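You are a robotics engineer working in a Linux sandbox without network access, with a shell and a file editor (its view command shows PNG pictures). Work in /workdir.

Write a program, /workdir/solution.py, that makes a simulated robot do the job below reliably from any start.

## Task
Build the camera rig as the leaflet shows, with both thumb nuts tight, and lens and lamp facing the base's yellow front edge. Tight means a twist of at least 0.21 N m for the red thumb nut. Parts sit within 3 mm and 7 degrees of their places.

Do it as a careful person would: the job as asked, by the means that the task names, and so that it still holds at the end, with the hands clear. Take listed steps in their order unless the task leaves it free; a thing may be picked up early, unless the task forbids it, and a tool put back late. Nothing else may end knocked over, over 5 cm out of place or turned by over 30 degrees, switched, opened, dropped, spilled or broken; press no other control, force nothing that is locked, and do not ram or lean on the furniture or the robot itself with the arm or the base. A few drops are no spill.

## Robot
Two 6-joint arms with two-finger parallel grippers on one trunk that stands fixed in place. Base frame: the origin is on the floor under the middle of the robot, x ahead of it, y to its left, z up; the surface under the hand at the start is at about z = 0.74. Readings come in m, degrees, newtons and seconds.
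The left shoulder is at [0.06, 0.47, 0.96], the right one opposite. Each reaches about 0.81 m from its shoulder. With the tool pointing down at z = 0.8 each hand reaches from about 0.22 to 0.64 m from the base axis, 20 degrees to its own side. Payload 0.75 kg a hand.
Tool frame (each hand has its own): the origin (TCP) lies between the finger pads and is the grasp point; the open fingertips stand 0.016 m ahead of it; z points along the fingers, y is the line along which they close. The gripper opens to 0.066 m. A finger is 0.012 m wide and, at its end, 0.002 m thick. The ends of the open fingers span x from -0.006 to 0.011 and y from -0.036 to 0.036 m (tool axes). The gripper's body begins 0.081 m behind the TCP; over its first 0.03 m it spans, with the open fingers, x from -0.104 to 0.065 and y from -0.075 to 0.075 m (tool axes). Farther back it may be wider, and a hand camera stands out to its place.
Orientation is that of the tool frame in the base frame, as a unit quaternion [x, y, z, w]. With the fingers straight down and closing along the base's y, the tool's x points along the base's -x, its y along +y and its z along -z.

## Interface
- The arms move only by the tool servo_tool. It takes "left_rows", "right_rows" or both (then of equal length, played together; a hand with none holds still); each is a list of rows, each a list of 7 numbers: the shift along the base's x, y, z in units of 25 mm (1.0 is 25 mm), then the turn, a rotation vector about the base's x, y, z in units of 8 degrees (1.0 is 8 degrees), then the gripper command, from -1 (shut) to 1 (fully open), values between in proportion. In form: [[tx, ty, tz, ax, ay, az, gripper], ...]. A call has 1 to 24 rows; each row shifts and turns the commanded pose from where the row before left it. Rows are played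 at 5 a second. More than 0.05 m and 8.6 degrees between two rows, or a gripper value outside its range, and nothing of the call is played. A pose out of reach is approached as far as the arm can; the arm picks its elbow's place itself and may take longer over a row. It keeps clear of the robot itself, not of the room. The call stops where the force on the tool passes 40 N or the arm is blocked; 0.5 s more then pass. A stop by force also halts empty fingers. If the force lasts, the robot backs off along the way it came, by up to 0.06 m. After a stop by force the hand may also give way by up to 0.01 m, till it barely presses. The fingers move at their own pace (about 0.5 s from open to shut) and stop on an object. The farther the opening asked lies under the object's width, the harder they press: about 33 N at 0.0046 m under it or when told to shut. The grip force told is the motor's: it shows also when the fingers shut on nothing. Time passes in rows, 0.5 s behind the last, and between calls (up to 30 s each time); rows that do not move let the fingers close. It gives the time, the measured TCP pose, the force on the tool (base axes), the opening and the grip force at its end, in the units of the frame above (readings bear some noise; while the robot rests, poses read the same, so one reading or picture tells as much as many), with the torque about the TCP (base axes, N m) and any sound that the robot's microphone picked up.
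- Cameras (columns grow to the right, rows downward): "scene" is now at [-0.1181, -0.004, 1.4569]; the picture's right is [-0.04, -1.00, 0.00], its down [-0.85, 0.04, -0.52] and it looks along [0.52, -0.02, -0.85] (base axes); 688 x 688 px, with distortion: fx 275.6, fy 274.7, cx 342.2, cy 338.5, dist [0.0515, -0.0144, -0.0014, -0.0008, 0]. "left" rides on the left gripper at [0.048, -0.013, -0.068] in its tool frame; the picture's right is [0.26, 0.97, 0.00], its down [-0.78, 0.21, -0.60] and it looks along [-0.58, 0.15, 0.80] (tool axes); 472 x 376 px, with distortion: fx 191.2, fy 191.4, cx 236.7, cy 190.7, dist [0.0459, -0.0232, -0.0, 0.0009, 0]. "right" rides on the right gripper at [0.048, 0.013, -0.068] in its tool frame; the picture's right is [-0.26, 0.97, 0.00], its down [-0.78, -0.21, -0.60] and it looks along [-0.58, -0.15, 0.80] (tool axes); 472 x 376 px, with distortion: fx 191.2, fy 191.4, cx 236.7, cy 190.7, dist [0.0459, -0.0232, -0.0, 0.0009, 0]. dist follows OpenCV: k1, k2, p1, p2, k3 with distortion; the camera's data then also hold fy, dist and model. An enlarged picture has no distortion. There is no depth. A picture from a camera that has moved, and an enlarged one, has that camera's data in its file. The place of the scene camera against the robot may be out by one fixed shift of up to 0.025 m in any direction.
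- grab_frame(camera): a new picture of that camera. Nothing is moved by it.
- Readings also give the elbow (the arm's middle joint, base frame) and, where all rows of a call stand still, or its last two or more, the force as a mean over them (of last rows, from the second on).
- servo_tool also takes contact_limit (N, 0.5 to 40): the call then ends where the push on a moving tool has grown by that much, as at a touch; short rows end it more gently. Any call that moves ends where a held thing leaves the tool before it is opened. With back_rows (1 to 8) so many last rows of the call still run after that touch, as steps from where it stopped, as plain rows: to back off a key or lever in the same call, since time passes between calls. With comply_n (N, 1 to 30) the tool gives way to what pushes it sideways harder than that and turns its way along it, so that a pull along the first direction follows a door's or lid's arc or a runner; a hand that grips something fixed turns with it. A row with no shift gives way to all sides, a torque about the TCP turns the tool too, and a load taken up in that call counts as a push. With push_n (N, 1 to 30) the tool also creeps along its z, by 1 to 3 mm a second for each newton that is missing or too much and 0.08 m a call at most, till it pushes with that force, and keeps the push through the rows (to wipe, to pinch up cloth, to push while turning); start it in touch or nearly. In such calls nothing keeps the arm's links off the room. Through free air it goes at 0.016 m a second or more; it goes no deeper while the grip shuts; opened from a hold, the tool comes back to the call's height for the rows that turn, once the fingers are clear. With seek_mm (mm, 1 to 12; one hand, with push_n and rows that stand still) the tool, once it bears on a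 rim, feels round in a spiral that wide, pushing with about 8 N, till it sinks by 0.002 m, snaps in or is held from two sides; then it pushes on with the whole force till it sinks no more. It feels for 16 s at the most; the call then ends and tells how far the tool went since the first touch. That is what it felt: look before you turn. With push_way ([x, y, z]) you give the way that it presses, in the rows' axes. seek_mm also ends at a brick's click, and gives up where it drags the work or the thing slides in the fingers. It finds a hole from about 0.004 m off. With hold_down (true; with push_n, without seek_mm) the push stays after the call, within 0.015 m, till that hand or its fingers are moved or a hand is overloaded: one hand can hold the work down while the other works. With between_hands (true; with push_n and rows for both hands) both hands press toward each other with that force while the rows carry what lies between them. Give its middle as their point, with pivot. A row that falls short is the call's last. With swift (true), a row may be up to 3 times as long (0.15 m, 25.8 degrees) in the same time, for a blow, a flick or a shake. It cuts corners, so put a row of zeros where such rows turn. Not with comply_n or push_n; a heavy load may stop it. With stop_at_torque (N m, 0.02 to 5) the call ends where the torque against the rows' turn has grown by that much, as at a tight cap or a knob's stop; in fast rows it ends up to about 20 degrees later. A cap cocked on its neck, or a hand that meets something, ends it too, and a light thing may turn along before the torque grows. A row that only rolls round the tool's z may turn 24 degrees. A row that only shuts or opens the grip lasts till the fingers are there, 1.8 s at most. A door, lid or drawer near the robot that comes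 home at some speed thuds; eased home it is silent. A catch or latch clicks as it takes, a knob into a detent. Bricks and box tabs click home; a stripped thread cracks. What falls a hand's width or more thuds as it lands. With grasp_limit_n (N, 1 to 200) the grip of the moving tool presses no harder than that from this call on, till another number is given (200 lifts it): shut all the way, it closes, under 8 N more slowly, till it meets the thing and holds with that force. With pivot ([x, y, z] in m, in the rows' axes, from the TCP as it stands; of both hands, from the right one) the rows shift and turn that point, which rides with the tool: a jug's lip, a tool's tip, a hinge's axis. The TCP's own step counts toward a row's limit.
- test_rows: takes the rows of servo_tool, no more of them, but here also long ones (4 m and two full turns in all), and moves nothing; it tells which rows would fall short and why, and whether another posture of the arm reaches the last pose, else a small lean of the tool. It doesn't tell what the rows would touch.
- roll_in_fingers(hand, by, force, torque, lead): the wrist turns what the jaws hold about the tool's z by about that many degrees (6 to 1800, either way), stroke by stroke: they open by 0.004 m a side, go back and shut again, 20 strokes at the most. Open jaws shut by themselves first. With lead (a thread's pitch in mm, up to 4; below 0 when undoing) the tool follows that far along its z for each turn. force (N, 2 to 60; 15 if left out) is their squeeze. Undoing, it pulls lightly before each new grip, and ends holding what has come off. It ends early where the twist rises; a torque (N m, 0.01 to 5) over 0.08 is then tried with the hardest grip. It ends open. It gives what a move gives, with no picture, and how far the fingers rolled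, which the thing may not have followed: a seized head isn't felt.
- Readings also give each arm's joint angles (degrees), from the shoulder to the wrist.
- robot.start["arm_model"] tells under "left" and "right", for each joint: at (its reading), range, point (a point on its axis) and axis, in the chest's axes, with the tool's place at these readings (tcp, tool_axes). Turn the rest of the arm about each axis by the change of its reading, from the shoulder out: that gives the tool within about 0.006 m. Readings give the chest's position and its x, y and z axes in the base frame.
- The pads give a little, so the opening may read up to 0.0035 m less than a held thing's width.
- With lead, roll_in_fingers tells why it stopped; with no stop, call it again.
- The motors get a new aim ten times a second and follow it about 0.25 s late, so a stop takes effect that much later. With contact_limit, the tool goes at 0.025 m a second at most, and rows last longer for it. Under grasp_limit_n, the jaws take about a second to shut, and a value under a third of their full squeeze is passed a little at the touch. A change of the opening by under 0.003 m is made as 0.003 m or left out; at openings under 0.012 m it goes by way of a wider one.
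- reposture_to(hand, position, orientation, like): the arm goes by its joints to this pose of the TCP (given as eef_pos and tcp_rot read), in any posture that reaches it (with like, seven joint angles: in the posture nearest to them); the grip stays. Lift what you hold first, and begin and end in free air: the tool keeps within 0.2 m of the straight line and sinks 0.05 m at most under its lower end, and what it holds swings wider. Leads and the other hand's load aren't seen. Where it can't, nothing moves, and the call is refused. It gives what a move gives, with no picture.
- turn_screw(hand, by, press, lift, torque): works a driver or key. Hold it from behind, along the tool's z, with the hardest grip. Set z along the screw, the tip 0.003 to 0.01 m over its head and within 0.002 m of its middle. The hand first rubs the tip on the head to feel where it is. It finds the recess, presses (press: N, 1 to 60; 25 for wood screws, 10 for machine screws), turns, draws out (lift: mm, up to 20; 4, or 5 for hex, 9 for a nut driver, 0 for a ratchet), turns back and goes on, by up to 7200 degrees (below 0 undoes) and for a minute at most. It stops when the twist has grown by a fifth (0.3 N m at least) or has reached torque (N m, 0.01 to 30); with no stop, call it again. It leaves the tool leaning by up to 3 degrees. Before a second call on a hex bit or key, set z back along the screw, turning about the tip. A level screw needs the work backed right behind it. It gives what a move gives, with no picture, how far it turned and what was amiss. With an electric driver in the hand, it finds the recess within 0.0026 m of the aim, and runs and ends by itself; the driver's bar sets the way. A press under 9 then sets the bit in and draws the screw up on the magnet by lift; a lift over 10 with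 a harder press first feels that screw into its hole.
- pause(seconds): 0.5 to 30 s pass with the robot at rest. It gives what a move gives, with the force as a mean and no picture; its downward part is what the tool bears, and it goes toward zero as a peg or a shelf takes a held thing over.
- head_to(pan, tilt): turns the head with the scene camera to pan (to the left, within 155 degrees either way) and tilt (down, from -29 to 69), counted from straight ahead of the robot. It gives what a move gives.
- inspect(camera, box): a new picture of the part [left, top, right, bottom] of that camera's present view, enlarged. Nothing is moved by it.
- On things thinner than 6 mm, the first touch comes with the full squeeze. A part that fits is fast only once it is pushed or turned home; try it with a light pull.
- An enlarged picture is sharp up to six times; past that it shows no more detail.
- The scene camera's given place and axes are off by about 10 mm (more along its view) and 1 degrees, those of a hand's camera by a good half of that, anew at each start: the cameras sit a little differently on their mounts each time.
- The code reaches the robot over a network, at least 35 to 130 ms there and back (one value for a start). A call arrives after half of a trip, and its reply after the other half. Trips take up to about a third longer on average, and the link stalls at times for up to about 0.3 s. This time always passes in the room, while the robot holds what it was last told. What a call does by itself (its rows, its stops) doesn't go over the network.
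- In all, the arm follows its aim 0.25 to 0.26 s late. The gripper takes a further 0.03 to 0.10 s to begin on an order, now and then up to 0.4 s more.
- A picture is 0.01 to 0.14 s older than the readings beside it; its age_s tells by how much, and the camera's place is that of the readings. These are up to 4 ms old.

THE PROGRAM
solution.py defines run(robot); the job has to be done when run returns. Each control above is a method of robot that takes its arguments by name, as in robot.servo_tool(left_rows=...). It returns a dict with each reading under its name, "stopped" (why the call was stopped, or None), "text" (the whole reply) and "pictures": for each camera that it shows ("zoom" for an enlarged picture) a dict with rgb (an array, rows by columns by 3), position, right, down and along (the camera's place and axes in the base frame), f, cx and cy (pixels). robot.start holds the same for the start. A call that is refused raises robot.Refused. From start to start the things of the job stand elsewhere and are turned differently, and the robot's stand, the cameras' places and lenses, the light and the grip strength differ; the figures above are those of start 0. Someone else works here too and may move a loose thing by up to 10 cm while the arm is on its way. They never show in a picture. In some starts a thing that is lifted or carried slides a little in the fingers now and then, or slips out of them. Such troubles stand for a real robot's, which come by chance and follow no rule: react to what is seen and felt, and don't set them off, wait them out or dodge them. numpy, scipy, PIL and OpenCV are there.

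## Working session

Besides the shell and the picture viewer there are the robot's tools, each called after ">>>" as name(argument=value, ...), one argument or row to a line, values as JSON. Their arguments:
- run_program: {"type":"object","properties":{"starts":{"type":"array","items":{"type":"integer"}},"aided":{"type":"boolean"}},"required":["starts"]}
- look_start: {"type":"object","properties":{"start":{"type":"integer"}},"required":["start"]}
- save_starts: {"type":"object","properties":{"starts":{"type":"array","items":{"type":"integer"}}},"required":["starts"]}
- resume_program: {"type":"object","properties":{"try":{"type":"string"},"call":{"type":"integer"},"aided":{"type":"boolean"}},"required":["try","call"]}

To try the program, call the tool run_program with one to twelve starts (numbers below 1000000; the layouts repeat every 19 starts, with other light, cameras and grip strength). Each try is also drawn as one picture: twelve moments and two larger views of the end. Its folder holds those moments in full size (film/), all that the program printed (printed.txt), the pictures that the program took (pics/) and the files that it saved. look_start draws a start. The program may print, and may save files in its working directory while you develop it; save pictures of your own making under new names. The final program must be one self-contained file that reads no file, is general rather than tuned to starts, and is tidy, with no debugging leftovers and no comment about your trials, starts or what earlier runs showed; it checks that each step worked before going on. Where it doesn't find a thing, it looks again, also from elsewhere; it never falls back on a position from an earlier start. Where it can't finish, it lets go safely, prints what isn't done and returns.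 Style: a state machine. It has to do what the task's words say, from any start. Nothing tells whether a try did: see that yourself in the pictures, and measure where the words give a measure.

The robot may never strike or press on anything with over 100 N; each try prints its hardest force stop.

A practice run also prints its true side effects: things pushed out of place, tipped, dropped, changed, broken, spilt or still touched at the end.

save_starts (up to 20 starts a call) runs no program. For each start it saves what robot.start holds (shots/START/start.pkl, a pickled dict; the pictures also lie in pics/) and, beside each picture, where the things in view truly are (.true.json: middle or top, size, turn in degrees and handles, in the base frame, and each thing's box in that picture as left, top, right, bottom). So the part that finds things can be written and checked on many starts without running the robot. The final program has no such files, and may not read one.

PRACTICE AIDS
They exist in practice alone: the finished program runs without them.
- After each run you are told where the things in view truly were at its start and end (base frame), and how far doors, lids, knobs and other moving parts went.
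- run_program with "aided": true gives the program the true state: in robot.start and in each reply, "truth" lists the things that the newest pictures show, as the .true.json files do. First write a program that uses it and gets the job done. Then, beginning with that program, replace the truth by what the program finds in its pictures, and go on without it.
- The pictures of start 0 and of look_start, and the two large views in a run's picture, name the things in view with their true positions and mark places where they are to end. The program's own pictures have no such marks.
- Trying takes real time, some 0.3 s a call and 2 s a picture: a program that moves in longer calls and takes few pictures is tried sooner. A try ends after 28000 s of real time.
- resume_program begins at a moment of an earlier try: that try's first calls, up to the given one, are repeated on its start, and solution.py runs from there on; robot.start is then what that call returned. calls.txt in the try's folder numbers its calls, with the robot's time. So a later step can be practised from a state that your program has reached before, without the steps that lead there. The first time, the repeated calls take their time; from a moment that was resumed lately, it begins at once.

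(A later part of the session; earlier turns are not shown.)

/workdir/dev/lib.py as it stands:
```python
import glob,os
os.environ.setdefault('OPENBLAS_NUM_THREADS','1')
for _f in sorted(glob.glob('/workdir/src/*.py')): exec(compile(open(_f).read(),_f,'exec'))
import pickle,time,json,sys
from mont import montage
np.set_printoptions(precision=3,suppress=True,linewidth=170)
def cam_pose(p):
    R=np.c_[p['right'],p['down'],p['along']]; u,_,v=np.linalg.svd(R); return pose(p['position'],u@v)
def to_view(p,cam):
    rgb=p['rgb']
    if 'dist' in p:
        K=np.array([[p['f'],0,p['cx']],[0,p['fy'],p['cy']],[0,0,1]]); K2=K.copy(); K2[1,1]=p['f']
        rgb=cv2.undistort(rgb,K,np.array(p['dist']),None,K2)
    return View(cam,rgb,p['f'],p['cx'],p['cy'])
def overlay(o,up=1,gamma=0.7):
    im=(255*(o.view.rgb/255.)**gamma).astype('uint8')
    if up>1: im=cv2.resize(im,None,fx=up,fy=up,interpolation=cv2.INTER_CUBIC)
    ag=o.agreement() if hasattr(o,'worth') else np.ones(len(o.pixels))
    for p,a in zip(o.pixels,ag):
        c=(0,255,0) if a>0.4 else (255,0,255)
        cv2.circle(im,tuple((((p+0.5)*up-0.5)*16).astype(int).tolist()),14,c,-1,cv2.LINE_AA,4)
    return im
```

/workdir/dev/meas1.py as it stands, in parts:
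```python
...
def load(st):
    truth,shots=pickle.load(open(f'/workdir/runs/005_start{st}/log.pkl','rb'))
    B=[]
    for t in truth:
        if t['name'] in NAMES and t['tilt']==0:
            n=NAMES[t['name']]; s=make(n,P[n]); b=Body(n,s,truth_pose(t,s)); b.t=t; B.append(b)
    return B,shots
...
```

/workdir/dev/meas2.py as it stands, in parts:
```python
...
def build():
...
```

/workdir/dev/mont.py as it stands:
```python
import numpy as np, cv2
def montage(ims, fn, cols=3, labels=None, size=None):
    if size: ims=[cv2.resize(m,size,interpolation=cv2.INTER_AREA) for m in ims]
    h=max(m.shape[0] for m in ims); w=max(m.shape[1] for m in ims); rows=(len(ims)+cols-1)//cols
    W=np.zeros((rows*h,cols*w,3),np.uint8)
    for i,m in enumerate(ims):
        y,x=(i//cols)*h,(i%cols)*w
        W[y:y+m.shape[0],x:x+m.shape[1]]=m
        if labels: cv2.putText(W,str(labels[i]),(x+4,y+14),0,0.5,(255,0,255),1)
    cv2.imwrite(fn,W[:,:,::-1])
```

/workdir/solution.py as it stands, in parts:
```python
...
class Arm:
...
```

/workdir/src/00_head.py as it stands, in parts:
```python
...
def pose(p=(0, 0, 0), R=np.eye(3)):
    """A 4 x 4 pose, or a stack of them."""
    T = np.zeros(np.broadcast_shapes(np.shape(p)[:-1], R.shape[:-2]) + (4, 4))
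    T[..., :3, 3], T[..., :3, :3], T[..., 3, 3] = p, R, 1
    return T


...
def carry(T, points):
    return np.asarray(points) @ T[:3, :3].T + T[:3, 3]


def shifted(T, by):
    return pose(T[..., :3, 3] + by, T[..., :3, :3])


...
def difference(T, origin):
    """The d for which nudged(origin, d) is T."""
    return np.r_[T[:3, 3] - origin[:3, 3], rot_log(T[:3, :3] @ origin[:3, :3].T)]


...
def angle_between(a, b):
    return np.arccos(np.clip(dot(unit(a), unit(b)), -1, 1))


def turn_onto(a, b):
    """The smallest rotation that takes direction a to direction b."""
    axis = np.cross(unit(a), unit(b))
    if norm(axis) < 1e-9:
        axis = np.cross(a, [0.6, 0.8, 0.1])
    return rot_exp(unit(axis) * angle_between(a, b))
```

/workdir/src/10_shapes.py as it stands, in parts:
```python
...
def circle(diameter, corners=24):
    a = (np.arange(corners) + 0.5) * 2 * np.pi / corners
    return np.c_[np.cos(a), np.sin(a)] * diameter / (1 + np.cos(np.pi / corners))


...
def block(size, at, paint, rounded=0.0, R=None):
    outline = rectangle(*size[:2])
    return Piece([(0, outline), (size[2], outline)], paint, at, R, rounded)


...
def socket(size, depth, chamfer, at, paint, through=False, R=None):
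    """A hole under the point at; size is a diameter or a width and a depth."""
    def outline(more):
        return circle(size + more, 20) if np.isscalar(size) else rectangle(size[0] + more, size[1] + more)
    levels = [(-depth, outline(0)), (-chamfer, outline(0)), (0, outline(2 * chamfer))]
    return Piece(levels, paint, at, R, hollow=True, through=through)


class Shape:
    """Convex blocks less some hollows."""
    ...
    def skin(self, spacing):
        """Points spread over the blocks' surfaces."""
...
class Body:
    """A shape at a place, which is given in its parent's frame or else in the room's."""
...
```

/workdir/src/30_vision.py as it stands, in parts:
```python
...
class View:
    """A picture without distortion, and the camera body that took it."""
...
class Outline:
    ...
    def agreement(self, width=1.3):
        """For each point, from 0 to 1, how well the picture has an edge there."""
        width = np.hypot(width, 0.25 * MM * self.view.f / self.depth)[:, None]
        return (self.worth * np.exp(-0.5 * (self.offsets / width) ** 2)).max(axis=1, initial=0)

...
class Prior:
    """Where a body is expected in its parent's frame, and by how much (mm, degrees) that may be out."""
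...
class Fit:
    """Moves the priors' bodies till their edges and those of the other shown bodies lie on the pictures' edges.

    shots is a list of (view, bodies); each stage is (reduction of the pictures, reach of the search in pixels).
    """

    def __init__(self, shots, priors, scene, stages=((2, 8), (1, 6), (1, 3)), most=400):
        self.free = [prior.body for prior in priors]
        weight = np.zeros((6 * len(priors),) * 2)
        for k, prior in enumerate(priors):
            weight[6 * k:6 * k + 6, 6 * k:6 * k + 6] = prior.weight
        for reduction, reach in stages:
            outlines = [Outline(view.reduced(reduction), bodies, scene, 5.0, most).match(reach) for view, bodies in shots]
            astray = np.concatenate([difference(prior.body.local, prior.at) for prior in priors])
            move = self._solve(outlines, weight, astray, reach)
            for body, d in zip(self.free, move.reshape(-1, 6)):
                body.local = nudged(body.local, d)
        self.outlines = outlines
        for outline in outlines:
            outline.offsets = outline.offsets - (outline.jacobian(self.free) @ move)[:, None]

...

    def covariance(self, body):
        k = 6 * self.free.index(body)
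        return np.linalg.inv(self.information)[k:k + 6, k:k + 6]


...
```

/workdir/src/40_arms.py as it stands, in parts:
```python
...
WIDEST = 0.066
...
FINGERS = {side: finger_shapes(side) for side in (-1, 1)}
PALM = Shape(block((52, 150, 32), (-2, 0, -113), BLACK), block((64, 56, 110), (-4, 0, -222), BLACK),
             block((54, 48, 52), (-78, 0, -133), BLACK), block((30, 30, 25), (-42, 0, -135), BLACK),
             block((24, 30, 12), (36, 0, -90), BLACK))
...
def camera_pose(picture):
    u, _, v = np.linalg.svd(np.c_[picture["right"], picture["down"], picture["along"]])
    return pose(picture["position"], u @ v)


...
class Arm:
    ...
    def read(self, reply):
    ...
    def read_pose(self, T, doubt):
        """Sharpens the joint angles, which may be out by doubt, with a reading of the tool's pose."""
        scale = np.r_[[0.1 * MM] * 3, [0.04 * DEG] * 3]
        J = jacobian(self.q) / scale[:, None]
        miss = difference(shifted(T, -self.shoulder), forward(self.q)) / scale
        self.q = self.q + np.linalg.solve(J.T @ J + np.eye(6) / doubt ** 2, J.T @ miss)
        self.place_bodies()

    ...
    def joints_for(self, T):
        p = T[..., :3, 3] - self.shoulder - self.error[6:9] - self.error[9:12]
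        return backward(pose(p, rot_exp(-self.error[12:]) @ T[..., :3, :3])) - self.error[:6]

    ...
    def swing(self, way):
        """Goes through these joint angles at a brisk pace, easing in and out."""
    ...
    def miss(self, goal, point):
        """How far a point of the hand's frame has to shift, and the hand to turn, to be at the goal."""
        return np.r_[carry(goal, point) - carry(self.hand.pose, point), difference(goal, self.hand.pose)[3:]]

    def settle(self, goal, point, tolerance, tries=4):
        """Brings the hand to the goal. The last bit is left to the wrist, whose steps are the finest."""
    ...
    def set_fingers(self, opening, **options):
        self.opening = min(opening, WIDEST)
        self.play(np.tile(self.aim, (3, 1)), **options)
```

View /workdir/pics/a.png

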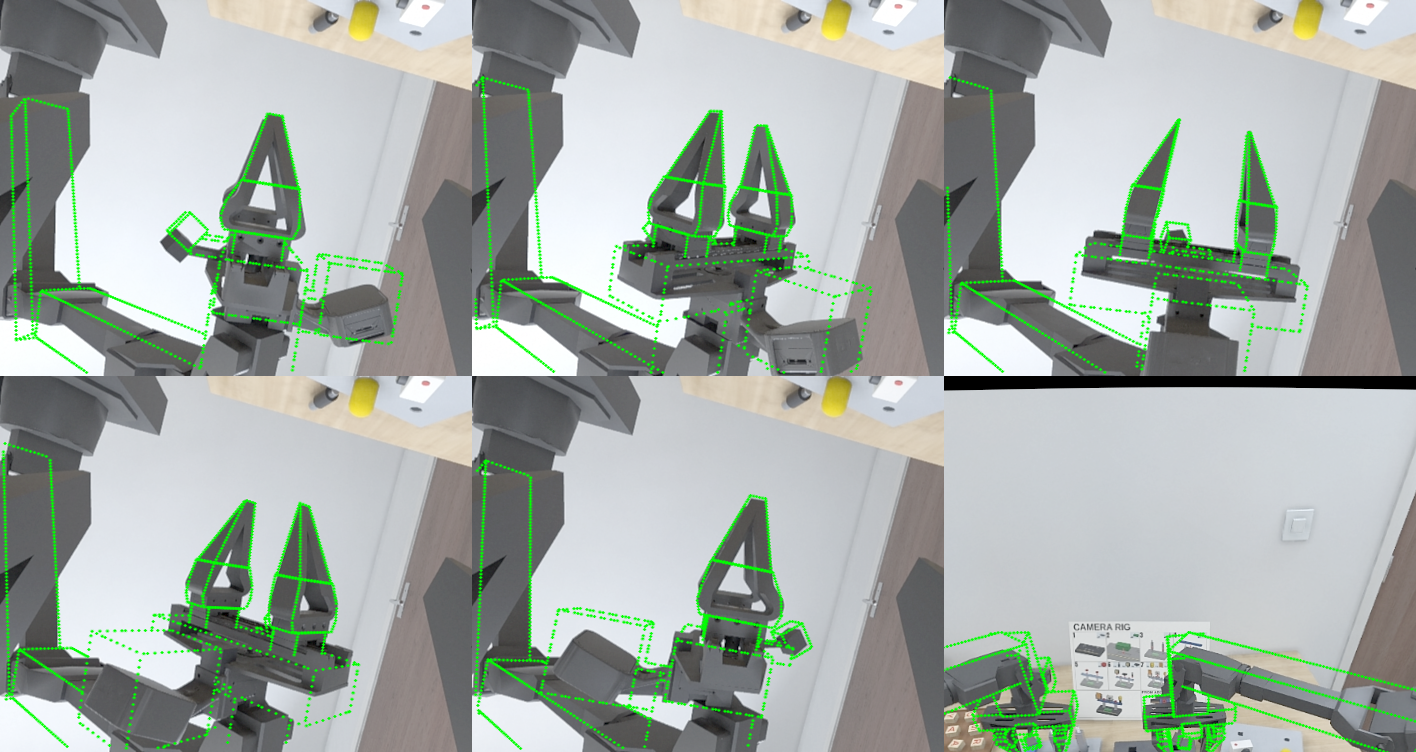

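```bash
cd /workdir; python3 - <<'E'
s=open('src/40_arms.py').read()
s=s.replace("block((52, 150, 32), (-2, 0, -113), BLACK)","block((48, 150, 30), (2, 0, -111), BLACK)").replace("block((54, 48, 52), (-78, 0, -133), BLACK)","block((54, 48, 52), (-78, 0, -143), BLACK)")
open('src/40_arms.py','w').write(s)
E
cat > src/20_parts.py <<'E'


# ---------------------------------------------------------------- the kit

class Kind:
    """A sort of part. Its origin is at its foot, x runs along its width and its front faces -y.

    turns tells in how many headings it looks the same, flips whether it also does so upside down.
    Each grip is (axis, width, point, cost): the fingers close along that axis on that point, in mm.
    """

    def __init__(self, name, paint, shape, turns=1, flips=False, grips=()):
        self.name, self.paint, self.shape, self.grips, self.turns = name, paint, shape, grips, turns
        self.round = turns > 4
        twins = pose(R=rot_z(np.arange(turns) * 2 * np.pi / turns))
        flip = pose((0, 0, shape.high[2]), rot_x(np.pi))
        self.twins = np.r_[twins, twins @ flip] if flips else twins
        self.skin = shape.skin(max(5 * MM, shape.radius / 14))

    @functools.cached_property
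    def rests(self):
        """The poses in which it may lie on a level surface, each with the turn after which it repeats."""
        corners, weight = self.shape.corners, self.skin.mean(axis=0)
        faces = ConvexHull(corners).equations
        rests, ups = [], []
        for up in -faces[np.argsort(faces[:, :3] @ weight + faces[:, 3])[::-1], :3]:
            R = turn_onto(up, UP)
            turned = (corners - weight) @ R.T
            feet = turned[turned[:, 2] < turned[:, 2].min() + 0.3 * MM, :2]
            same = self.twins[:, :3, :3] @ up
            margin = (feet @ circle(2, 16).T).max(axis=0).min()
            if margin > 0.3 * MM and all(angle_between(same, other).min() > 14 * DEG for other in ups):
                ups.append(up)
                lift = -(corners @ R.T)[:, 2].min()
                rests.append((pose(np.r_[-(R @ self.shape.centre)[:2], lift], R), 2 * np.pi / np.sum(same @ up > 0.999)))
        return rests


def lamp_shape():
    rails = [block((3.4, 8.2, 47.7), (s * 27.3, -8.9, 20), BLACK, 0.4) for s in (-1, 1)]
    lips = [block((7, 2.5, 47.7), (s * 25.5, -11.75, 20), BLACK, 0.4) for s in (-1, 1)]
    return Shape(block((12, 12, 12), (0, 0, 0), METAL, 0.7), block((22, 20, 8), (0, 0, 12), BLACK, 1),
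                 block((58, 16, 50), (0, 3.2, 20), BLACK, 2.5), block((58, 8.2, 4.7), (0, -8.9, 20), BLACK, 0.4),
                 block((42, 0.2, 42), (0, -4.9, 24.7), LEDS), *rails, *lips)


def windscreen_shape():
    bow = np.radians([0, 25, 47, 68, 90])
    profile = [(3.7 * (1 - np.cos(a)), 32 - 7.4 * (1 - np.sin(a))) for a in bow]
    profile += [(42 - 12 * (1 - np.cos(a)), 32 - 24 * (1 - np.sin(a))) for a in bow[::-1]]
    return Shape(rod(profile, (0, 0, 0), YELLOW, corners=24), socket(17, 28, 1, (0, 0, 0), YELLOW, R=rot_x(np.pi)))


X, Y, Z = range(3)
POST_HOLES = [(-62, 30, 30), (62, 30, 30)]
BAR_HOLES = [(-115, 0, 14), (0, 0, 14), (115, 0, 14)]

BASE = Kind("base", SLATE, Shape(
    block((230, 130, 30), (0, 0, 0), SLATE, 2.2), block((200, 6, 0.2), (0, -59.3, 30), YELLOW),
    socket((71.2, 39.2), 10, 1.5, (0, -34, 30), SLATE), *[socket((21, 21), 22, 1.5, at, SLATE) for at in POST_HOLES]))
FIRST_TRAY = Kind("first tray", GREY, Shape(
    block((230, 270, 20), (0, 0, 0), GREY), socket((52, 5), 16, 1, (65, 10, 20), GREY),
    *[socket((22, 22), 16, 1.2, (x, 90, 20), GREY) for x in (0, 70)], socket((14, 14), 12, 1.1, (0, 10, 20), GREY)))
SECOND_TRAY = Kind("second tray", GREY, Shape(
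    block((230, 270, 20), (0, 0, 0), GREY), socket((14, 14), 12, 1.1, (-65, 90, 20), GREY), socket(13, 12, 1, (70, 90, 20), GREY)))
BATTERY = Kind("battery", GREEN, Shape(block((70, 38, 24), (0, 0, 0), GREEN, 2.2)), 2, True,
               [(Y, 38, (0, 0, 17), 0), (Z, 24, (0, 10, 12), 2)])
POST = Kind("post", METAL, Shape(
    block((20, 20, 85), (0, 0, 0), METAL, 0.9), rod([(85, 7.8), (108, 7.8), (109, 6)], (0, 0, 0), METAL, corners=16)), 4, False,
    [(Y, 20, (0, 0, 70), 0), (Y, 20, (0, 0, 50), 0.5)])
BAR = Kind("bar", BLUE, Shape(
    block((260, 28, 14), (0, 0, 0), BLUE, 0.5), *[socket((13, 13), 14, 1, at, BLUE, True) for at in BAR_HOLES],
    *[socket(9.2, 14, 0.6, (x, 0, 14), BLUE, True) for x in (-62, 62)]), 2, True,
    [(Y, 28, (0, 0, 8), 0), (Z, 14, (0, 5, 7), 2)])
NUT = Kind("nut", RED, Shape(
    rod([(0, 19), (5, 19)], (0, 0, 0), RED), rod([(5, 28), (14, 28), (15, 25.5)], (0, 0, 0), RED),
    socket(8.5, 15, 0.1, (0, 0, 15), RED, True)), 24, False,
    [(Y, 28, (0, 0, 10), 0)])
LAMP = Kind("lamp", BLACK, lamp_shape(), 1, False,
            [(X, 58, (0, 3, 55), 0.3), (Y, 16, (0, 3.2, 58), 0), (X, 58, (0, 3, 38), 0.8)])
CRADLE = Kind("cradle", BLACK, Shape(
    block((12, 12, 12), (0, 0, 0), METAL, 0.7), block((24, 23, 12), (0, 0, 12), BLACK, 1.2),
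    block((66, 38, 14), (0, 0, 24), BLACK, 0.6), socket((57.4, 29.2), 10, 1.2, (0, 0, 38), BLACK)), 2, False,
    [(Y, 38, (0, 0, 31), 0), (X, 4.3, (30.85, 0, 35), 1), (Y, 4.4, (0, 16.8, 35), 1.5), (X, 24, (0, 0, 17), 1),
     (Y, 23, (0, 0, 17), 1), (X, 12, (0, 0, 6), 2), (Y, 12, (0, 0, 6), 2)])
MIC = Kind("microphone", BLACK, Shape(
    rod([(0, 10.5), (0.75, 12), (12, 12)], (0, 0, 0), METAL, corners=16), rod([(12, 22), (52.5, 22)], (0, 0, 0), BLACK),
    rod([(52.5, 16), (77, 16), (79, 12)], (0, 0, 0), METAL, corners=16)), 24, False,
    [(Y, 22, (0, 0, 42), 0), (Y, 22, (0, 0, 30), 0.3)])
FILTER = Kind("filter", AMBER, Shape(block((50, 4, 62), (0, 0, 0), AMBER, 1)), 2, True,
              [(Y, 4, (0, 0, 56), 0), (X, 50, (0, 0, 53), 1)])
CAMERA = Kind("camera", WHITE, Shape(
    block((56, 28, 45), (0, 0, 0), WHITE, 1.1), rod([(0, 26), (8.3, 26)], (8, -14, 28), BLACK, rot_x(np.pi / 2)),
    rod([(0, 8), (1.6, 8)], (-16, 0, 45), RED, corners=16)), 1, False,
    [(X, 56, (0, 0, 30), 0), (Y, 28, (-18, 0, 33), 0.5), (Z, 45, (5, 0, 22.5), 2)])
WINDSCREEN = Kind("windscreen", YELLOW, windscreen_shape(), 24, False, [(Y, 32, (0, 0, 24), 0)])
E
cat > src/50_sight.py <<'E'


# ---------------------------------------------------------------- looking

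class Cameras:
    """Takes pictures and hands them on as views without distortion."""

    def __init__(self, robot, arms):
        self.robot, self.arms = robot, arms
        self.head = Body("scene")
        self.lenses = {name: {k: v for k, v in picture.items() if k != "rgb"} for name, picture in robot.start["pictures"].items()}
        self.maps = {}
        for name, picture in robot.start["pictures"].items():
            lens = np.array([[picture["f"], 0, picture["cx"]], [0, picture.get("fy", picture["f"]), picture["cy"]], [0, 0, 1]])
            plain = np.array([[picture["f"], 0, picture["cx"]], [0, picture["f"], picture["cy"]], [0, 0, 1]])
            dist = np.array(picture.get("dist", np.zeros(5)), float)
            self.maps[name] = cv2.initUndistortRectifyMap(lens, dist, None, plain, picture["rgb"].shape[1::-1], cv2.CV_32FC2)[0]

    def aim_head(self):
        self.robot.head_to(pan=0, tilt=54)
        self.head.local = camera_pose(self.robot.grab_frame(camera="scene")["pictures"]["scene"])

    def whole(self, camera):
        picture = self.robot.grab_frame(camera=camera.name)["pictures"][camera.name]
        rgb = cv2.remap(picture["rgb"], self.maps[camera.name], None, cv2.INTER_CUBIC, borderMode=cv2.BORDER_REPLICATE)
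        return self._view(camera, picture, rgb)

    def close_up(self, camera, points):
        """An enlarged view that holds these points as far as the camera does."""
        lens, bent = self.lenses[camera.name], self.maps[camera.name]
        size = np.array(bent.shape[1::-1])
        local = carry(inv(camera.pose), points)
        pixels = local[:, :2] / np.maximum(local[:, 2:], 0.01) * lens["f"] + [lens["cx"], lens["cy"]]
        x, y = np.clip(pixels, 0, size - 1).astype(int).T
        low, high = bent[y, x].min(axis=0), bent[y, x].max(axis=0)
        half = size / 2 * np.clip(((high - low) / size).max(), 1 / 6, 1)
        middle = np.clip((low + high) / 2, half, size - half)
        box = np.r_[middle - half, middle + half].round().astype(int).tolist()
        picture = self.robot.inspect(camera=camera.name, box=box)["pictures"]["zoom"]
        return self._view(camera, picture, picture["rgb"])

    def _view(self, camera, picture, rgb):
        if camera.name in self.arms:
            arm = self.arms[camera.name]
            arm.read_pose(camera_pose(picture) @ inv(arm.mount), 0.06 * DEG)
        return View(camera, rgb, picture["f"], picture["cx"], picture["cy"])

    def calibrate(self, arm):
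        """Finds where the hand's camera sits against the fingers, from their outlines at three openings."""
        backdrop = Body("backdrop", Shape(block((4000, 4000, 10), (0, 0, 250), GREY)), parent=arm.hand)
        shots, scenes = [], []
        for opening in (0.018, 0.042, WIDEST):
            arm.set_fingers(opening)
            fingers = [Body("finger", FINGERS[s][0], pose((0, s * arm.width / 2, 0)), arm.hand) for s in (-1, 1)]
            roots = [Body("root", FINGERS[s][1], parent=finger) for s, finger in zip((-1, 1), fingers)]
            shots.append((self.whole(arm.camera), fingers, fingers + roots + [backdrop]))
        prior, found = Prior(arm.camera, 5, 0.4, arm.mount), []
        for start in itertools.product((-7 * MM, 0, 7 * MM), repeat=3):
            arm.camera.local = shifted(arm.mount, start)
            fit = Fit(shots, [prior], ((4, 5), (2, 4)), 40)
            found.append((fit.agreement(), arm.camera.local))
        arm.camera.local = max(found, key=lambda f: f[0])[1]
        return Fit(shots, [prior], ((2, 4), (1, 4), (1, 3))).agreement()
E
python3 - <<'E'
s=open('/workdir/src/30_vision.py').read()
s=s.replace("shots is a list of (view, bodies); each stage","A shot is (view, bodies to fit, all bodies in the way); a stage")
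s=s.replace("def __init__(self, shots, priors, scene, stages","def __init__(self, shots, priors, stages")
s=s.replace("for view, bodies in shots]","for view, bodies, scene in shots]")
s=s.replace('''    def covariance(self, body):''','''    def agreement(self):
        return np.concatenate([[0]] + [o.agreement() for o in self.outlines]).mean()

    def covariance(self, body):''')
open('/workdir/src/30_vision.py','w').write(s)
E
cat > dev/t_parts.py <<'E'
from lib import *
for k in [v for v in globals().copy().values() if isinstance(v,Kind)]:
    print(k.name,len(k.skin),[(round(np.degrees(np.arccos(np.clip(T[2,2],-1,1)))),(T[2,:3]).round(1).tolist(),round(p/DEG)) for T,p in k.rests])
E
cd dev; python3 t_parts.py
```

```text
base 1656 [(180, [0.0, -0.0, -1.0], 360), (0, [-0.0, -0.0, 1.0], 360), (90, [0.0, 1.0, 0.0], 360), (90, [0.0, -1.0, 0.0], 360), (90, [-1.0, 0.0, 0.0], 360), (90, [1.0, 0.0, 0.0], 360)]
first tray 1740 [(0, [-0.0, -0.0, 1.0], 360), (180, [0.0, 0.0, -1.0], 360), (90, [-1.0, 0.0, 0.0], 360), (90, [1.0, 0.0, 0.0], 360), (90, [0.0, -1.0, 0.0], 360), (90, [0.0, 1.0, 0.0], 360)]
second tray 1740 [(0, [-0.0, -0.0, 1.0], 360), (180, [0.0, 0.0, -1.0], 360), (90, [-1.0, 0.0, 0.0], 360), (90, [1.0, 0.0, 0.0], 360), (90, [0.0, -1.0, 0.0], 360), (90, [0.0, 1.0, 0.0], 360)]
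battery 650 [(180, [0.0, 0.0, -1.0], 180), (90, [0.0, -1.0, 0.0], 180), (90, [-1.0, 0.0, 0.0], 180)]
post 471 [(90, [0.0, -1.0, 0.0], 360), (0, [-0.0, -0.0, 1.0], 90), (180, [0.0, 0.0, -1.0], 90)]
bar 428 [(0, [-0.0, -0.0, 1.0], 180), (90, [0.0, -1.0, 0.0], 180), (90, [-1.0, 0.0, 0.0], 180)]
nut 187 [(180, [0.0, 0.0, -1.0], 15), (0, [-0.0, -0.0, 1.0], 15), (90, [-0.3, -1.0, 0.0], 360)]
lamp 942 [(90, [0.0, -1.0, 0.0], 360), (90, [0.0, 1.0, 0.0], 360), (90, [1.0, 0.0, 0.0], 360), (90, [-1.0, 0.0, 0.0], 360), (164, [0.0, 0.3, -1.0], 360), (180, [0.0, 0.0, -1.0], 360), (41, [0.7, 0.0, 0.8], 360), (41, [-0.7, 0.0, 0.8], 360), (0, [-0.0, -0.0, 1.0], 360)]
cradle 718 [(180, [0.0, 0.0, -1.0], 180), (62, [0.0, -0.9, 0.5], 360), (90, [0.0, -1.0, 0.0], 360), (42, [0.7, 0.0, 0.7], 360), (0, [-0.0, -0.0, 1.0], 180), (90, [1.0, 0.0, 0.0], 360)]
microphone 328 [(90, [-0.3, -1.0, 0.0], 360), (0, [-0.0, -0.0, 1.0], 15), (180, [0.0, 0.0, -1.0], 15)]
filter 378 [(90, [0.0, -1.0, 0.0], 180), (90, [-1.0, 0.0, 0.0], 180), (180, [0.0, 0.0, -1.0], 180)]
camera 750 [(90, [0.0, -1.0, 0.0], 360), (90, [0.0, 1.0, 0.0], 360), (83, [0.2, 1.0, 0.1], 360), (61, [0.0, 0.9, 0.5], 360), (178, [-0.0, 0.0, -1.0], 360), (0, [-0.0, -0.0, 1.0], 360), (154, [-0.0, 0.4, -0.9], 360), (90, [-1.0, 0.0, 0.0], 360), (90, [-0.8, 0.6, 0.0], 360), (90, [1.0, 0.0, 0.0], 360)]
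windscreen 322 [(90, [-0.3, -1.0, 0.0], 360), (0, [-0.0, -0.0, 1.0], 15), (180, [0.0, 0.0, -1.0], 15)]
```

```bash
cd /workdir; df -h . | tail -1; ls runs/005_start9/pics | wc -l; ls runs/005_start9/pics | head -4; cat > build.sh <<'E'
#!/bin/sh
# build.sh [dev file...] : concatenates src and optional dev hooks into solution.py
cd /workdir; cat src/*.py "$@" > solution.py; python3 -m py_compile solution.py && wc -l solution.py
E
chmod +x build.sh; cat > dev/h_collect.py <<'E'


import pickle,sys,time
np.set_printoptions(precision=2,suppress=True,linewidth=170)
def run(robot):
    sys.stdout=open('out.txt','w',buffering=1)
    arms={s:Arm(robot,s) for s in SIDES}; cams=Cameras(robot,arms); log=dict(views=[],lag=[])
    od=Arm.drive
    def drive(self,path,**k):
        q0=self.q.copy(); od(self,path,**k); log['lag'].append((self.side,q0,path[-1],self.aim.copy(),self.q.copy(),self.lag.copy(),len(path)))
    Arm.drive=drive
    def keep(tag,v,a=None): log['views'].append((tag,v.rgb,v.f,v.middle,v.camera.pose,None if a is None else (a.q.copy(),a.width,a.camera.local)))
    def tool(a,az,r,z,tilt=0,roll=0):
        sg=1 if a.side=='left' else -1
        return pose(a.shoulder*[1,1,0]+rot_z(az*sg*DEG)@[r,0,z],rot_z(az*sg*DEG)@rot_y((180-tilt)*DEG)@rot_z(roll*DEG))
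    for a in arms.values(): a.swing([a.joints_for(tool(a,40,0.28,1.08))])
    cams.aim_head(); keep('scene',cams.whole(cams.head))
    for y in (0.36,0,-0.36): keep('tile',cams.close_up(cams.head,np.array([[x,y+d,0.76] for x in(0.22,0.75) for d in(-0.24,0.24)])))
    log['truth']=robot.grab_frame(camera='scene').get('truth')
    rng=np.random.default_rng(0)
    for a in arms.values():
        a.swing([a.joints_for(tool(a,-30,0.32,1.0))])
        t=time.process_time(); ag=cams.calibrate(a); d=difference(a.camera.local,a.mount); print('calib',a.side,'%.2f'%ag,d[:3]/MM,d[3:]/DEG,time.process_time()-t)
        keep('over',cams.whole(a.camera),a)
        for p in ((-45,0.45,0.98,10,0),(-20,0.42,0.93,0,80),(-35,0.5,0.95,0,-90)):
            g=tool(a,*p); a.swing([a.joints_for(g)]); keep('over',cams.whole(a.camera),a)
            print('swing',a.miss(g,np.zeros(3))*np.r_[[1000]*3,[1/DEG]*3])
            for k in range(3):
                g=shifted(g,rng.normal(size=3)*[2,2,0.5]*MM-[0,0,0.01*(k==1)]); n=len(log['lag'])
                a.settle(g,np.array([0,0,0.03]),np.array([.3*MM,.3*MM,1.5*MM,.7*DEG,.7*DEG,.4*DEG]),6)
                print('  settle',len(log['lag'])-n,a.miss(g,np.array([0,0,0.03]))*np.r_[[1000]*3,[1/DEG]*3])
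        print(a.lag.T/DEG)
        a.swing([a.joints_for(tool(a,40,0.28,1.08))])
    pickle.dump(log,open('log.pkl','wb'))
E
./build.sh dev/h_collect.py
```

```text
/dev/vda        252G  1.7G   80G   3% /
188
000_left.json
000_left.png
000_right.json
000_right.png
1014 solution.py
```

>>> run_program(
  starts=[0,3],
  aided=true,
)

```text
start 0: the program ran to its end; ended at 156 s after 132 calls; force stops 0; side effects: none; picture: runs/008_start0/film.png
truly, at the start (base frame, m): camera rig base middle [0.438, -0.029, 0.755], turned 161.0 degrees; square post middle [0.507, 0.21, 0.798], turned -101.0 degrees; square post middle [0.494, 0.142, 0.798], turned -101.0 degrees; blue cross bar middle [0.433, 0.301, 0.767], turned -11.0 degrees; camera cradle middle [0.549, -0.478, 0.759], turned -178.0 degrees; small camera middle [0.44, -0.29, 0.783], turned -70.0 degrees; small video lamp middle [0.429, 0.226, 0.783], turned -101.0 degrees; amber lamp filter middle [0.416, 0.162, 0.775], turned -101.0 degrees; stick microphone middle [0.624, -0.346, 0.751], turned 91.0 degrees; yellow windscreen middle [0.444, -0.408, 0.78], turned -90.0 degrees; green battery pack middle [0.359, -0.348, 0.772], turned -102.0 degrees; red thumb nut middle [0.345, 0.242, 0.767], turned -101.0 degrees; red thumb nut middle [0.332, 0.175, 0.767], turned -101.0 degrees; first gear tray middle [0.419, 0.228, 0.75], turned -101.0 degrees; second gear tray middle [0.439, -0.348, 0.75], turned -90.0 degrees; letter p block middle [0.532, 0.483, 0.753], turned -98.0 degrees
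truly, at the end (base frame, m): camera rig base middle [0.438, -0.029, 0.755], turned 161.0 degrees; square post middle [0.507, 0.21, 0.798], turned -101.0 degrees; square post middle [0.494, 0.142, 0.798], turned -101.0 degrees; blue cross bar middle [0.433, 0.301, 0.767], turned -11.0 degrees; camera cradle middle [0.549, -0.478, 0.759], turned -178.0 degrees; small camera middle [0.44, -0.29, 0.783], turned -70.0 degrees; small video lamp middle [0.429, 0.226, 0.783], turned -101.0 degrees; amber lamp filter middle [0.416, 0.162, 0.775], turned -101.0 degrees; stick microphone middle [0.624, -0.346, 0.751], turned 91.0 degrees; yellow windscreen middle [0.444, -0.408, 0.78], turned -90.0 degrees; green battery pack middle [0.359, -0.348, 0.772], turned -102.0 degrees; red thumb nut middle [0.345, 0.242, 0.767], turned -101.0 degrees; red thumb nut middle [0.332, 0.175, 0.767], turned -101.0 degrees; letter z block middle [0.532, 0.547, 0.753], turned -170.0 degrees

start 3: the program ran to its end; ended at 166 s after 130 calls; force stops 0; side effects: none; picture: runs/008_start3/film.png
truly, at the start (base frame, m): camera rig base middle [0.532, 0.03, 0.755], turned -162.0 degrees; square post middle [0.626, 0.329, 0.798], turned -81.0 degrees; square post middle [0.637, 0.26, 0.798], turned -81.0 degrees; blue cross bar middle [0.526, 0.389, 0.767], turned 9.0 degrees; camera cradle middle [0.697, -0.189, 0.758], turned -125.0 degrees; small camera middle [0.513, -0.183, 0.783], turned -62.0 degrees; small video lamp middle [0.547, 0.316, 0.783], turned -81.0 degrees; amber lamp filter middle [0.557, 0.252, 0.775], turned -81.0 degrees; stick microphone middle [0.535, -0.406, 0.751], turned 6.0 degrees; yellow windscreen middle [0.534, -0.3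, 0.78], turned -82.0 degrees; green battery pack middle [0.441, -0.253, 0.772], turned -94.0 degrees; red thumb nut middle [0.463, 0.303, 0.767], turned -81.0 degrees; red thumb nut middle [0.473, 0.236, 0.767], turned -81.0 degrees; first gear tray middle [0.537, 0.315, 0.75], turned -81.0 degrees; second gear tray middle [0.521, -0.241, 0.75], turned -82.0 degrees; letter p block middle [0.632, 0.583, 0.753], turned -98.0 degrees
truly, at the end (base frame, m): camera rig base middle [0.532, 0.03, 0.755], turned -162.0 degrees; square post middle [0.626, 0.329, 0.798], turned -81.0 degrees; square post middle [0.637, 0.26, 0.798], turned -81.0 degrees; blue cross bar middle [0.526, 0.389, 0.767], turned 9.0 degrees; camera cradle middle [0.697, -0.189, 0.758], turned -125.0 degrees; small camera middle [0.513, -0.183, 0.783], turned -62.0 degrees; small video lamp middle [0.547, 0.316, 0.783], turned -81.0 degrees; amber lamp filter middle [0.557, 0.252, 0.775], turned -81.0 degrees; stick microphone middle [0.535, -0.406, 0.751], turned 6.0 degrees; yellow windscreen middle [0.534, -0.3, 0.78], turned -82.0 degrees; green battery pack middle [0.441, -0.253, 0.772], turned -94.0 degrees; red thumb nut middle [0.463, 0.303, 0.767], turned -81.0 degrees; red thumb nut middle [0.473, 0.236, 0.767], turned -81.0 degrees
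```

```bash
cd /workdir; cat runs/008_start0/out.txt runs/008_start3/out.txt; cd dev; python3 - <<'E'
from lib import *
np.set_printoptions(precision=2)
L=pickle.load(open('../runs/008_start0/log.pkl','rb'))
for side,q0,want,aim,q,lag,n in L['lag'][:40]:
    if side=='left': print(n,'step',np.clip((want-q0)/DEG,-9.99,9.99),'err',(q-want)/DEG,'lag',(aim-q)/DEG)
montage([v[1] for v in L['views'][:4]],'../pics/a.png',2)
E
```

```text
calib left 0.72 [-2.36 -1.62  2.25] [ 0.17 -0.43  0.1 ] 0.429592324
swing [ 2.11  1.88  1.73  0.19 -0.2   0.22]
  settle 5 [-0.04  0.25 -1.11 -0.3  -0.17  0.08]
  settle 6 [ 0.28 -0.37  0.12 -0.    0.01  0.05]
  settle 6 [ 0.07 -0.15 -0.32 -0.18  0.01 -0.05]
swing [-0.65 -0.35 -0.14 -0.08 -1.6  -0.03]
  settle 2 [-0.03 -0.2  -0.77  0.03  0.12 -0.09]
  settle 6 [ 0.39  0.   -0.95 -0.4  -0.03  0.01]
  settle 6 [-0.44 -0.47 -0.74 -0.17  0.03  0.02]
swing [ 0.08  3.02  3.4  -1.08  1.87 -0.27]
  settle 6 [-0.31  0.15 -0.3   0.1  -0.24  0.  ]
  settle 3 [ 0.26  0.22 -0.12 -0.13  0.02  0.09]
  settle 6 [-0.57  0.58  0.17  0.17 -0.07  0.19]
[[ 0.38 -0.53 -0.15 -0.99 -0.13  0.53]
 [ 0.3   0.65  0.38  0.11  0.06  0.26]]
calib right 0.73 [ 5.55  4.54 -3.01] [-0.37 -0.26  0.1 ] 0.34438243600000007
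swing [ 2.41 -0.09 -0.22 -0.27  0.14 -0.7 ]
  settle 6 [ 1.28 -1.13 -0.68  0.13 -0.03 -0.35]
  settle 5 [-0.03  0.28  1.32 -0.01 -0.07 -0.05]
  settle 3 [ 0.15 -0.3   0.97  0.16 -0.31  0.04]
swing [ 0.59  1.88 -0.57  1.66  1.07  0.03]
  settle 6 [-0.32  0.44 -0.33  0.38 -0.4  -0.03]
  settle 6 [-0.05  0.82  0.77 -0.07 -0.12 -0.04]
  settle 6 [-0.73 -0.48  0.33  0.07  0.12  0.14]
swing [ 0.54 -0.09  2.84  0.25 -3.33  0.01]
  settle 6 [-0.32  0.12 -0.65  0.07 -0.14 -0.03]
  settle 3 [ 0.08 -0.14  1.25  0.23 -0.2   0.02]
  settle 3 [ 0.01  0.08  0.67  0.14  0.24 -0.01]
[[ 0.29 -1.71  2.13 -0.86 -3.18  0.5 ]
 [ 0.29  0.69  0.27  0.15  0.07  0.28]]
calib left 0.65 [-11.35  -2.89   4.57] [ 0.02 -0.02  0.21] 0.448151517
swing [-1.91 -2.79  3.31  0.15  0.01 -0.08]
  settle 6 [-0.17 -0.03 -0.22 -0.01  0.14  0.03]
  settle 6 [ 1.31  0.19  1.63 -0.11 -0.27  0.12]
  settle 6 [-0.19  0.94 -0.64  0.06 -0.47  0.1 ]
swing [-0.78  1.28  1.18  0.04 -1.6  -0.02]
  settle 6 [-0.99 -0.18 -1.16  0.11 -0.03 -0.13]
  settle 4 [0.18 0.07 0.56 0.01 0.1  0.11]
  settle 6 [-0.41  0.49 -1.53  0.22  0.61 -0.06]
swing [-0.65 -0.45  3.95 -1.92  1.74 -0.25]
  settle 6 [-1.42 -0.37 -0.17 -0.14  0.1  -0.4 ]
  settle 6 [-1.06  0.51 -0.33  0.26  0.15 -0.01]
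  settle 6 [ 0.1   0.49  0.99  0.05 -0.09 -0.04]
[[ 0.57 -0.6  -0.32 -1.19 -0.62  0.85]
 [ 0.3   0.79  0.29  0.14  0.12  0.17]]
calib right 0.67 [-2.92 -4.17 -3.08] [-0.37  0.16 -0.15] 0.4032556140000001
swing [ 0.52 -2.77  4.11 -0.13 -0.41 -0.13]
  settle 3 [-0.23 -0.28 -1.28 -0.37 -0.14 -0.01]
  settle 2 [-0.23  0.18  0.06 -0.14  0.1   0.  ]
  settle 6 [-0.24  0.54 -0.51  0.43  0.28 -0.04]
swing [ 1.91  0.51  0.85  1.91  0.65 -0.03]
  settle 6 [-0.57 -0.58  0.35 -0.05  0.24 -0.1 ]
  settle 6 [ 0.96 -0.28  0.78 -0.06 -0.15  0.09]
  settle 2 [-0.01 -0.06  0.16 -0.07 -0.27  0.12]
swing [-1.15 -0.22  3.59  0.41 -3.29 -0.08]
  settle 1 [-0.26 -0.24 -1.21 -0.27  0.15 -0.34]
  settle 6 [-0.05 -0.41  0.31  0.37  0.25 -0.  ]
  settle 3 [ 0.13  0.09 -0.14 -0.16 -0.15 -0.02]
[[ 0.4  -2.23  3.27 -0.91 -4.07  0.52]
 [ 0.29  0.81  0.58  0.15  0.03  0.29]]
16 step [ 9.99 -9.99  9.99 -0.1   4.77  9.99] err [ 0.66 -0.08 -0.53 -0.98  0.87  0.39] lag [-0.31 -0.52  1.03  0.78 -0.67 -0.19]
14 step [-9.99  8.83  7.04  0.98 -9.99 -0.39] err [-0.19  0.3   0.42  0.38 -0.33  0.06] lag [-0.8   0.38  0.61  0.77 -0.71 -0.64]
8 step [-9.99  9.99 -9.99 -0.31 -8.93 -0.03] err [-0.2   0.07  0.23 -0.33 -0.3   0.06] lag [-0.6   0.31 -0.63  0.77 -0.42 -0.64]
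1 step [ 0.24  0.01 -0.42  0.29  0.4  -0.04] err [ 0.2   0.    0.29 -0.31 -0.19  0.07] lag [-0.15  0.32 -0.91  1.3   0.11 -0.65]
1 step [-0.2  -0.   -0.29  0.31  0.19 -0.07] err [-0.    0.09 -0.13  0.38  0.19  0.06] lag [-0.63  0.24 -0.65  0.89 -0.09 -0.7 ]
1 step [ 0.    0.    0.   -0.37 -0.02 -0.06] err [-0.08  0.13 -0.19 -0.11  0.13  0.03] lag [-0.54  0.11 -0.46  0.85 -0.2  -0.72]
1 step [ 0.    0.    0.    0.29  0.1  -0.16] err [ 0.03 -0.   -0.22  0.02  0.58  0.13] lag [-0.58  0.11 -0.23  1.06 -0.58 -0.84]
1 step [ 0.    0.    0.   -0.09 -0.29 -0.08] err [-0.01  0.02 -0.04 -0.02  0.    0.09] lag [-0.57  0.09 -0.19  0.82 -0.57 -0.85]
1 step [-0.02  0.36  1.67 -0.08 -2.36 -0.09] err [ 0.01  0.07  0.06 -0.11 -0.51  0.07] lag [-0.56  0.24  0.34  0.92 -0.06 -0.87]
1 step [ 0.    0.    0.    0.08  0.42 -0.05] err [ 0.    0.02  0.12  0.2  -0.29  0.06] lag [-0.56  0.22  0.22  0.9   0.12 -0.89]
1 step [-0.01 -0.1  -0.18 -0.17  0.38 -0.08] err [-0.01  0.12 -0.34 -0.01  0.34  0.09] lag [-0.54 -1.02 -0.39  0.83 -0.35 -0.94]
1 step [ 0.    0.    0.    0.03  0.09 -0.11] err [-0.01 -0.01 -0.03 -0.03 -0.09  0.1 ] lag [-0.53 -1.01 -0.36  0.83 -0.06 -0.99]
1 step [ 0.    0.    0.    0.04  0.13 -0.11] err [ 0.01 -0.12  0.02 -0.04 -0.02  0.12] lag [-0.54 -0.89 -0.38  1.04 -0.11 -1.04]
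1 step [ 0.01  0.02  0.35  0.01 -0.46 -0.09] err [ 0.01 -0.08  0.14 -0.   -0.07  0.06] lag [-0.56 -0.82  0.26  1.04 -0.24 -1.03]
1 step [ 0.43  0.19 -0.23 -0.08  0.05  0.4 ] err [-0.2  -0.21  0.22  0.07 -0.06 -0.09] lag [ 0.07  0.47 -0.78  0.77 -0.04 -0.46]
1 step [ 0.    0.    0.    0.37 -0.21 -0.24] err [ 0.04  0.14 -0.09  0.1   0.04 -0.25] lag [ 0.04  0.33 -0.69  0.91 -0.3  -0.73]
1 step [ 0.    0.    0.   -0.17  0.06  0.31] err [-0.    0.02 -0.06  0.17 -0.03 -0.31] lag [ 0.04  0.32 -0.63  0.61 -0.06 -0.13]
1 step [ 0.    0.    0.   -0.17  0.11  0.31] err [ 0.03  0.01 -0.02  0.1  -0.12 -0.22] lag [ 0.    0.31 -0.6   0.6   0.04 -0.04]
1 step [ 0.    0.    0.   -0.17  0.15  0.28] err [ 0.03  0.05 -0.11 -0.19  0.24  0.45] lag [-0.03  0.25 -0.5   0.85 -0.27 -0.61]
1 step [ 0.    0.    0.    0.13 -0.11 -0.39] err [ 0.03  0.04 -0.08 -0.06  0.15  0.01] lag [-0.06  0.21 -0.41  1.   -0.45 -0.9 ]
14 step [ 9.99  2.54  3.78 -0.1   3.56  9.99] err [ 0.27  1.11 -1.69 -0.42  2.12  0.39] lag [-0.25 -0.72  1.96  1.17 -2.27 -0.74]
1 step [-0.58 -1.38  2.07  0.49 -2.22 -0.7 ] err [-0.   -0.15  0.    0.28 -0.   -0.12] lag [-0.81 -1.9   1.94  1.11 -2.47 -1.17]
1 step [ 0.    0.    0.   -0.27  0.04  0.12] err [ 0.02  0.01  0.05  0.02 -0.07 -0.07] lag [-0.83 -1.91  1.89  1.02 -2.45 -0.61]
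2 step [-0.3   0.13  2.14 -0.02 -2.15 -0.2 ] err [ 0.25 -0.13  0.49 -0.12 -0.46  0.21] lag [-1.06 -0.54  1.45  1.16 -2.02 -1.39]
1 step [-0.25  0.13 -0.49  0.12  0.46 -0.21] err [ 0.09 -0.07 -0.09 -0.1   0.26  0.05] lag [-1.04 -0.51  0.84  1.3  -2.32 -1.34]
1 step [ 0.    0.    0.   -0.07 -0.1   0.11] err [-0.31  0.01 -0.01  0.09 -0.1  -0.1 ] lag [-0.74 -0.52  0.85  0.98 -2.19 -0.62]
1 step [ 0.    0.    0.    0.5   0.11 -0.43] err [ 0.02  0.02 -0.06 -0.   -0.01  0.24] lag [-0.75 -0.54  0.91  1.23 -2.17 -1.53]
1 step [ 0.    0.    0.   -0.03  0.09 -0.21] err [-0.02  0.04  0.    0.02  0.1  -0.02] lag [-0.74 -0.58  0.91  1.25 -2.28 -1.38]
1 step [ 0.    0.    0.    0.02 -0.12 -0.02] err [-0.01 -0.   -0.02 -0.02  0.12  0.01] lag [-0.73 -0.57  0.92  1.25 -2.39 -1.37]
1 step [ 0.    0.    0.   -0.38  0.15  0.13] err [ 0.   -0.03 -0.02 -0.04 -0.15  0.05] lag [-0.73 -0.55  0.94  1.07 -2.09 -0.78]
1 step [ 0.01 -0.12  0.47  0.03 -0.48 -0.04] err [-0.02 -0.38  0.25 -0.13 -0.2   0.27] lag [-0.72 -1.49  1.44  1.16 -2.09 -1.  ]
1 step [ 0.02  0.38 -0.25  0.13  0.2  -0.27] err [-0.03 -0.27  0.24 -0.15 -0.13  0.17] lag [-0.71 -0.14  0.46  1.39 -2.   -1.57]
1 step [ 0.    0.    0.    0.21 -0.15 -0.23] err [ 0.03  0.22 -0.23 -0.17 -0.07 -0.08] lag [-0.73 -0.36  0.69  1.5  -2.11 -1.41]
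1 step [0.   0.   0.   0.12 0.35 0.13] err [-0.02  0.06 -0.15  0.21  0.1  -0.12] lag [-0.71 -0.42  0.84  1.19 -2.16 -0.66]
1 step [ 0.    0.    0.   -0.17  0.1   0.08] err [ 0.02  0.   -0.02  0.13 -0.02 -0.01] lag [-0.73 -0.42  0.87  0.95 -2.08 -0.71]
28 step [-9.99  9.99 -9.99 -0.18  9.99 -9.99] err [-1.11 -0.23  1.02  1.99 -1.75 -1.7 ] lag [ 0.12 -0.02 -0.47 -0.98 -0.35  0.27]
1 step [ 1.32  0.09 -0.82 -2.    1.6   1.89] err [ 0.1  -0.1   0.05  0.18 -0.15  0.11] lag [ 0.66  0.08 -0.52 -1.16 -0.2   0.87]
1 step [ 0.    0.    0.   -0.39  0.11  0.01] err [-0.01 -0.   -0.09  0.32 -0.01 -0.01] lag [ 0.67  0.08 -0.42 -1.41 -0.25  0.87]
1 step [ 0.    0.    0.   -0.29  0.12 -0.  ] err [ 0.    0.   -0.01  0.3  -0.12  0.01] lag [ 0.66  0.08 -0.41 -1.53 -0.13  0.87]
```

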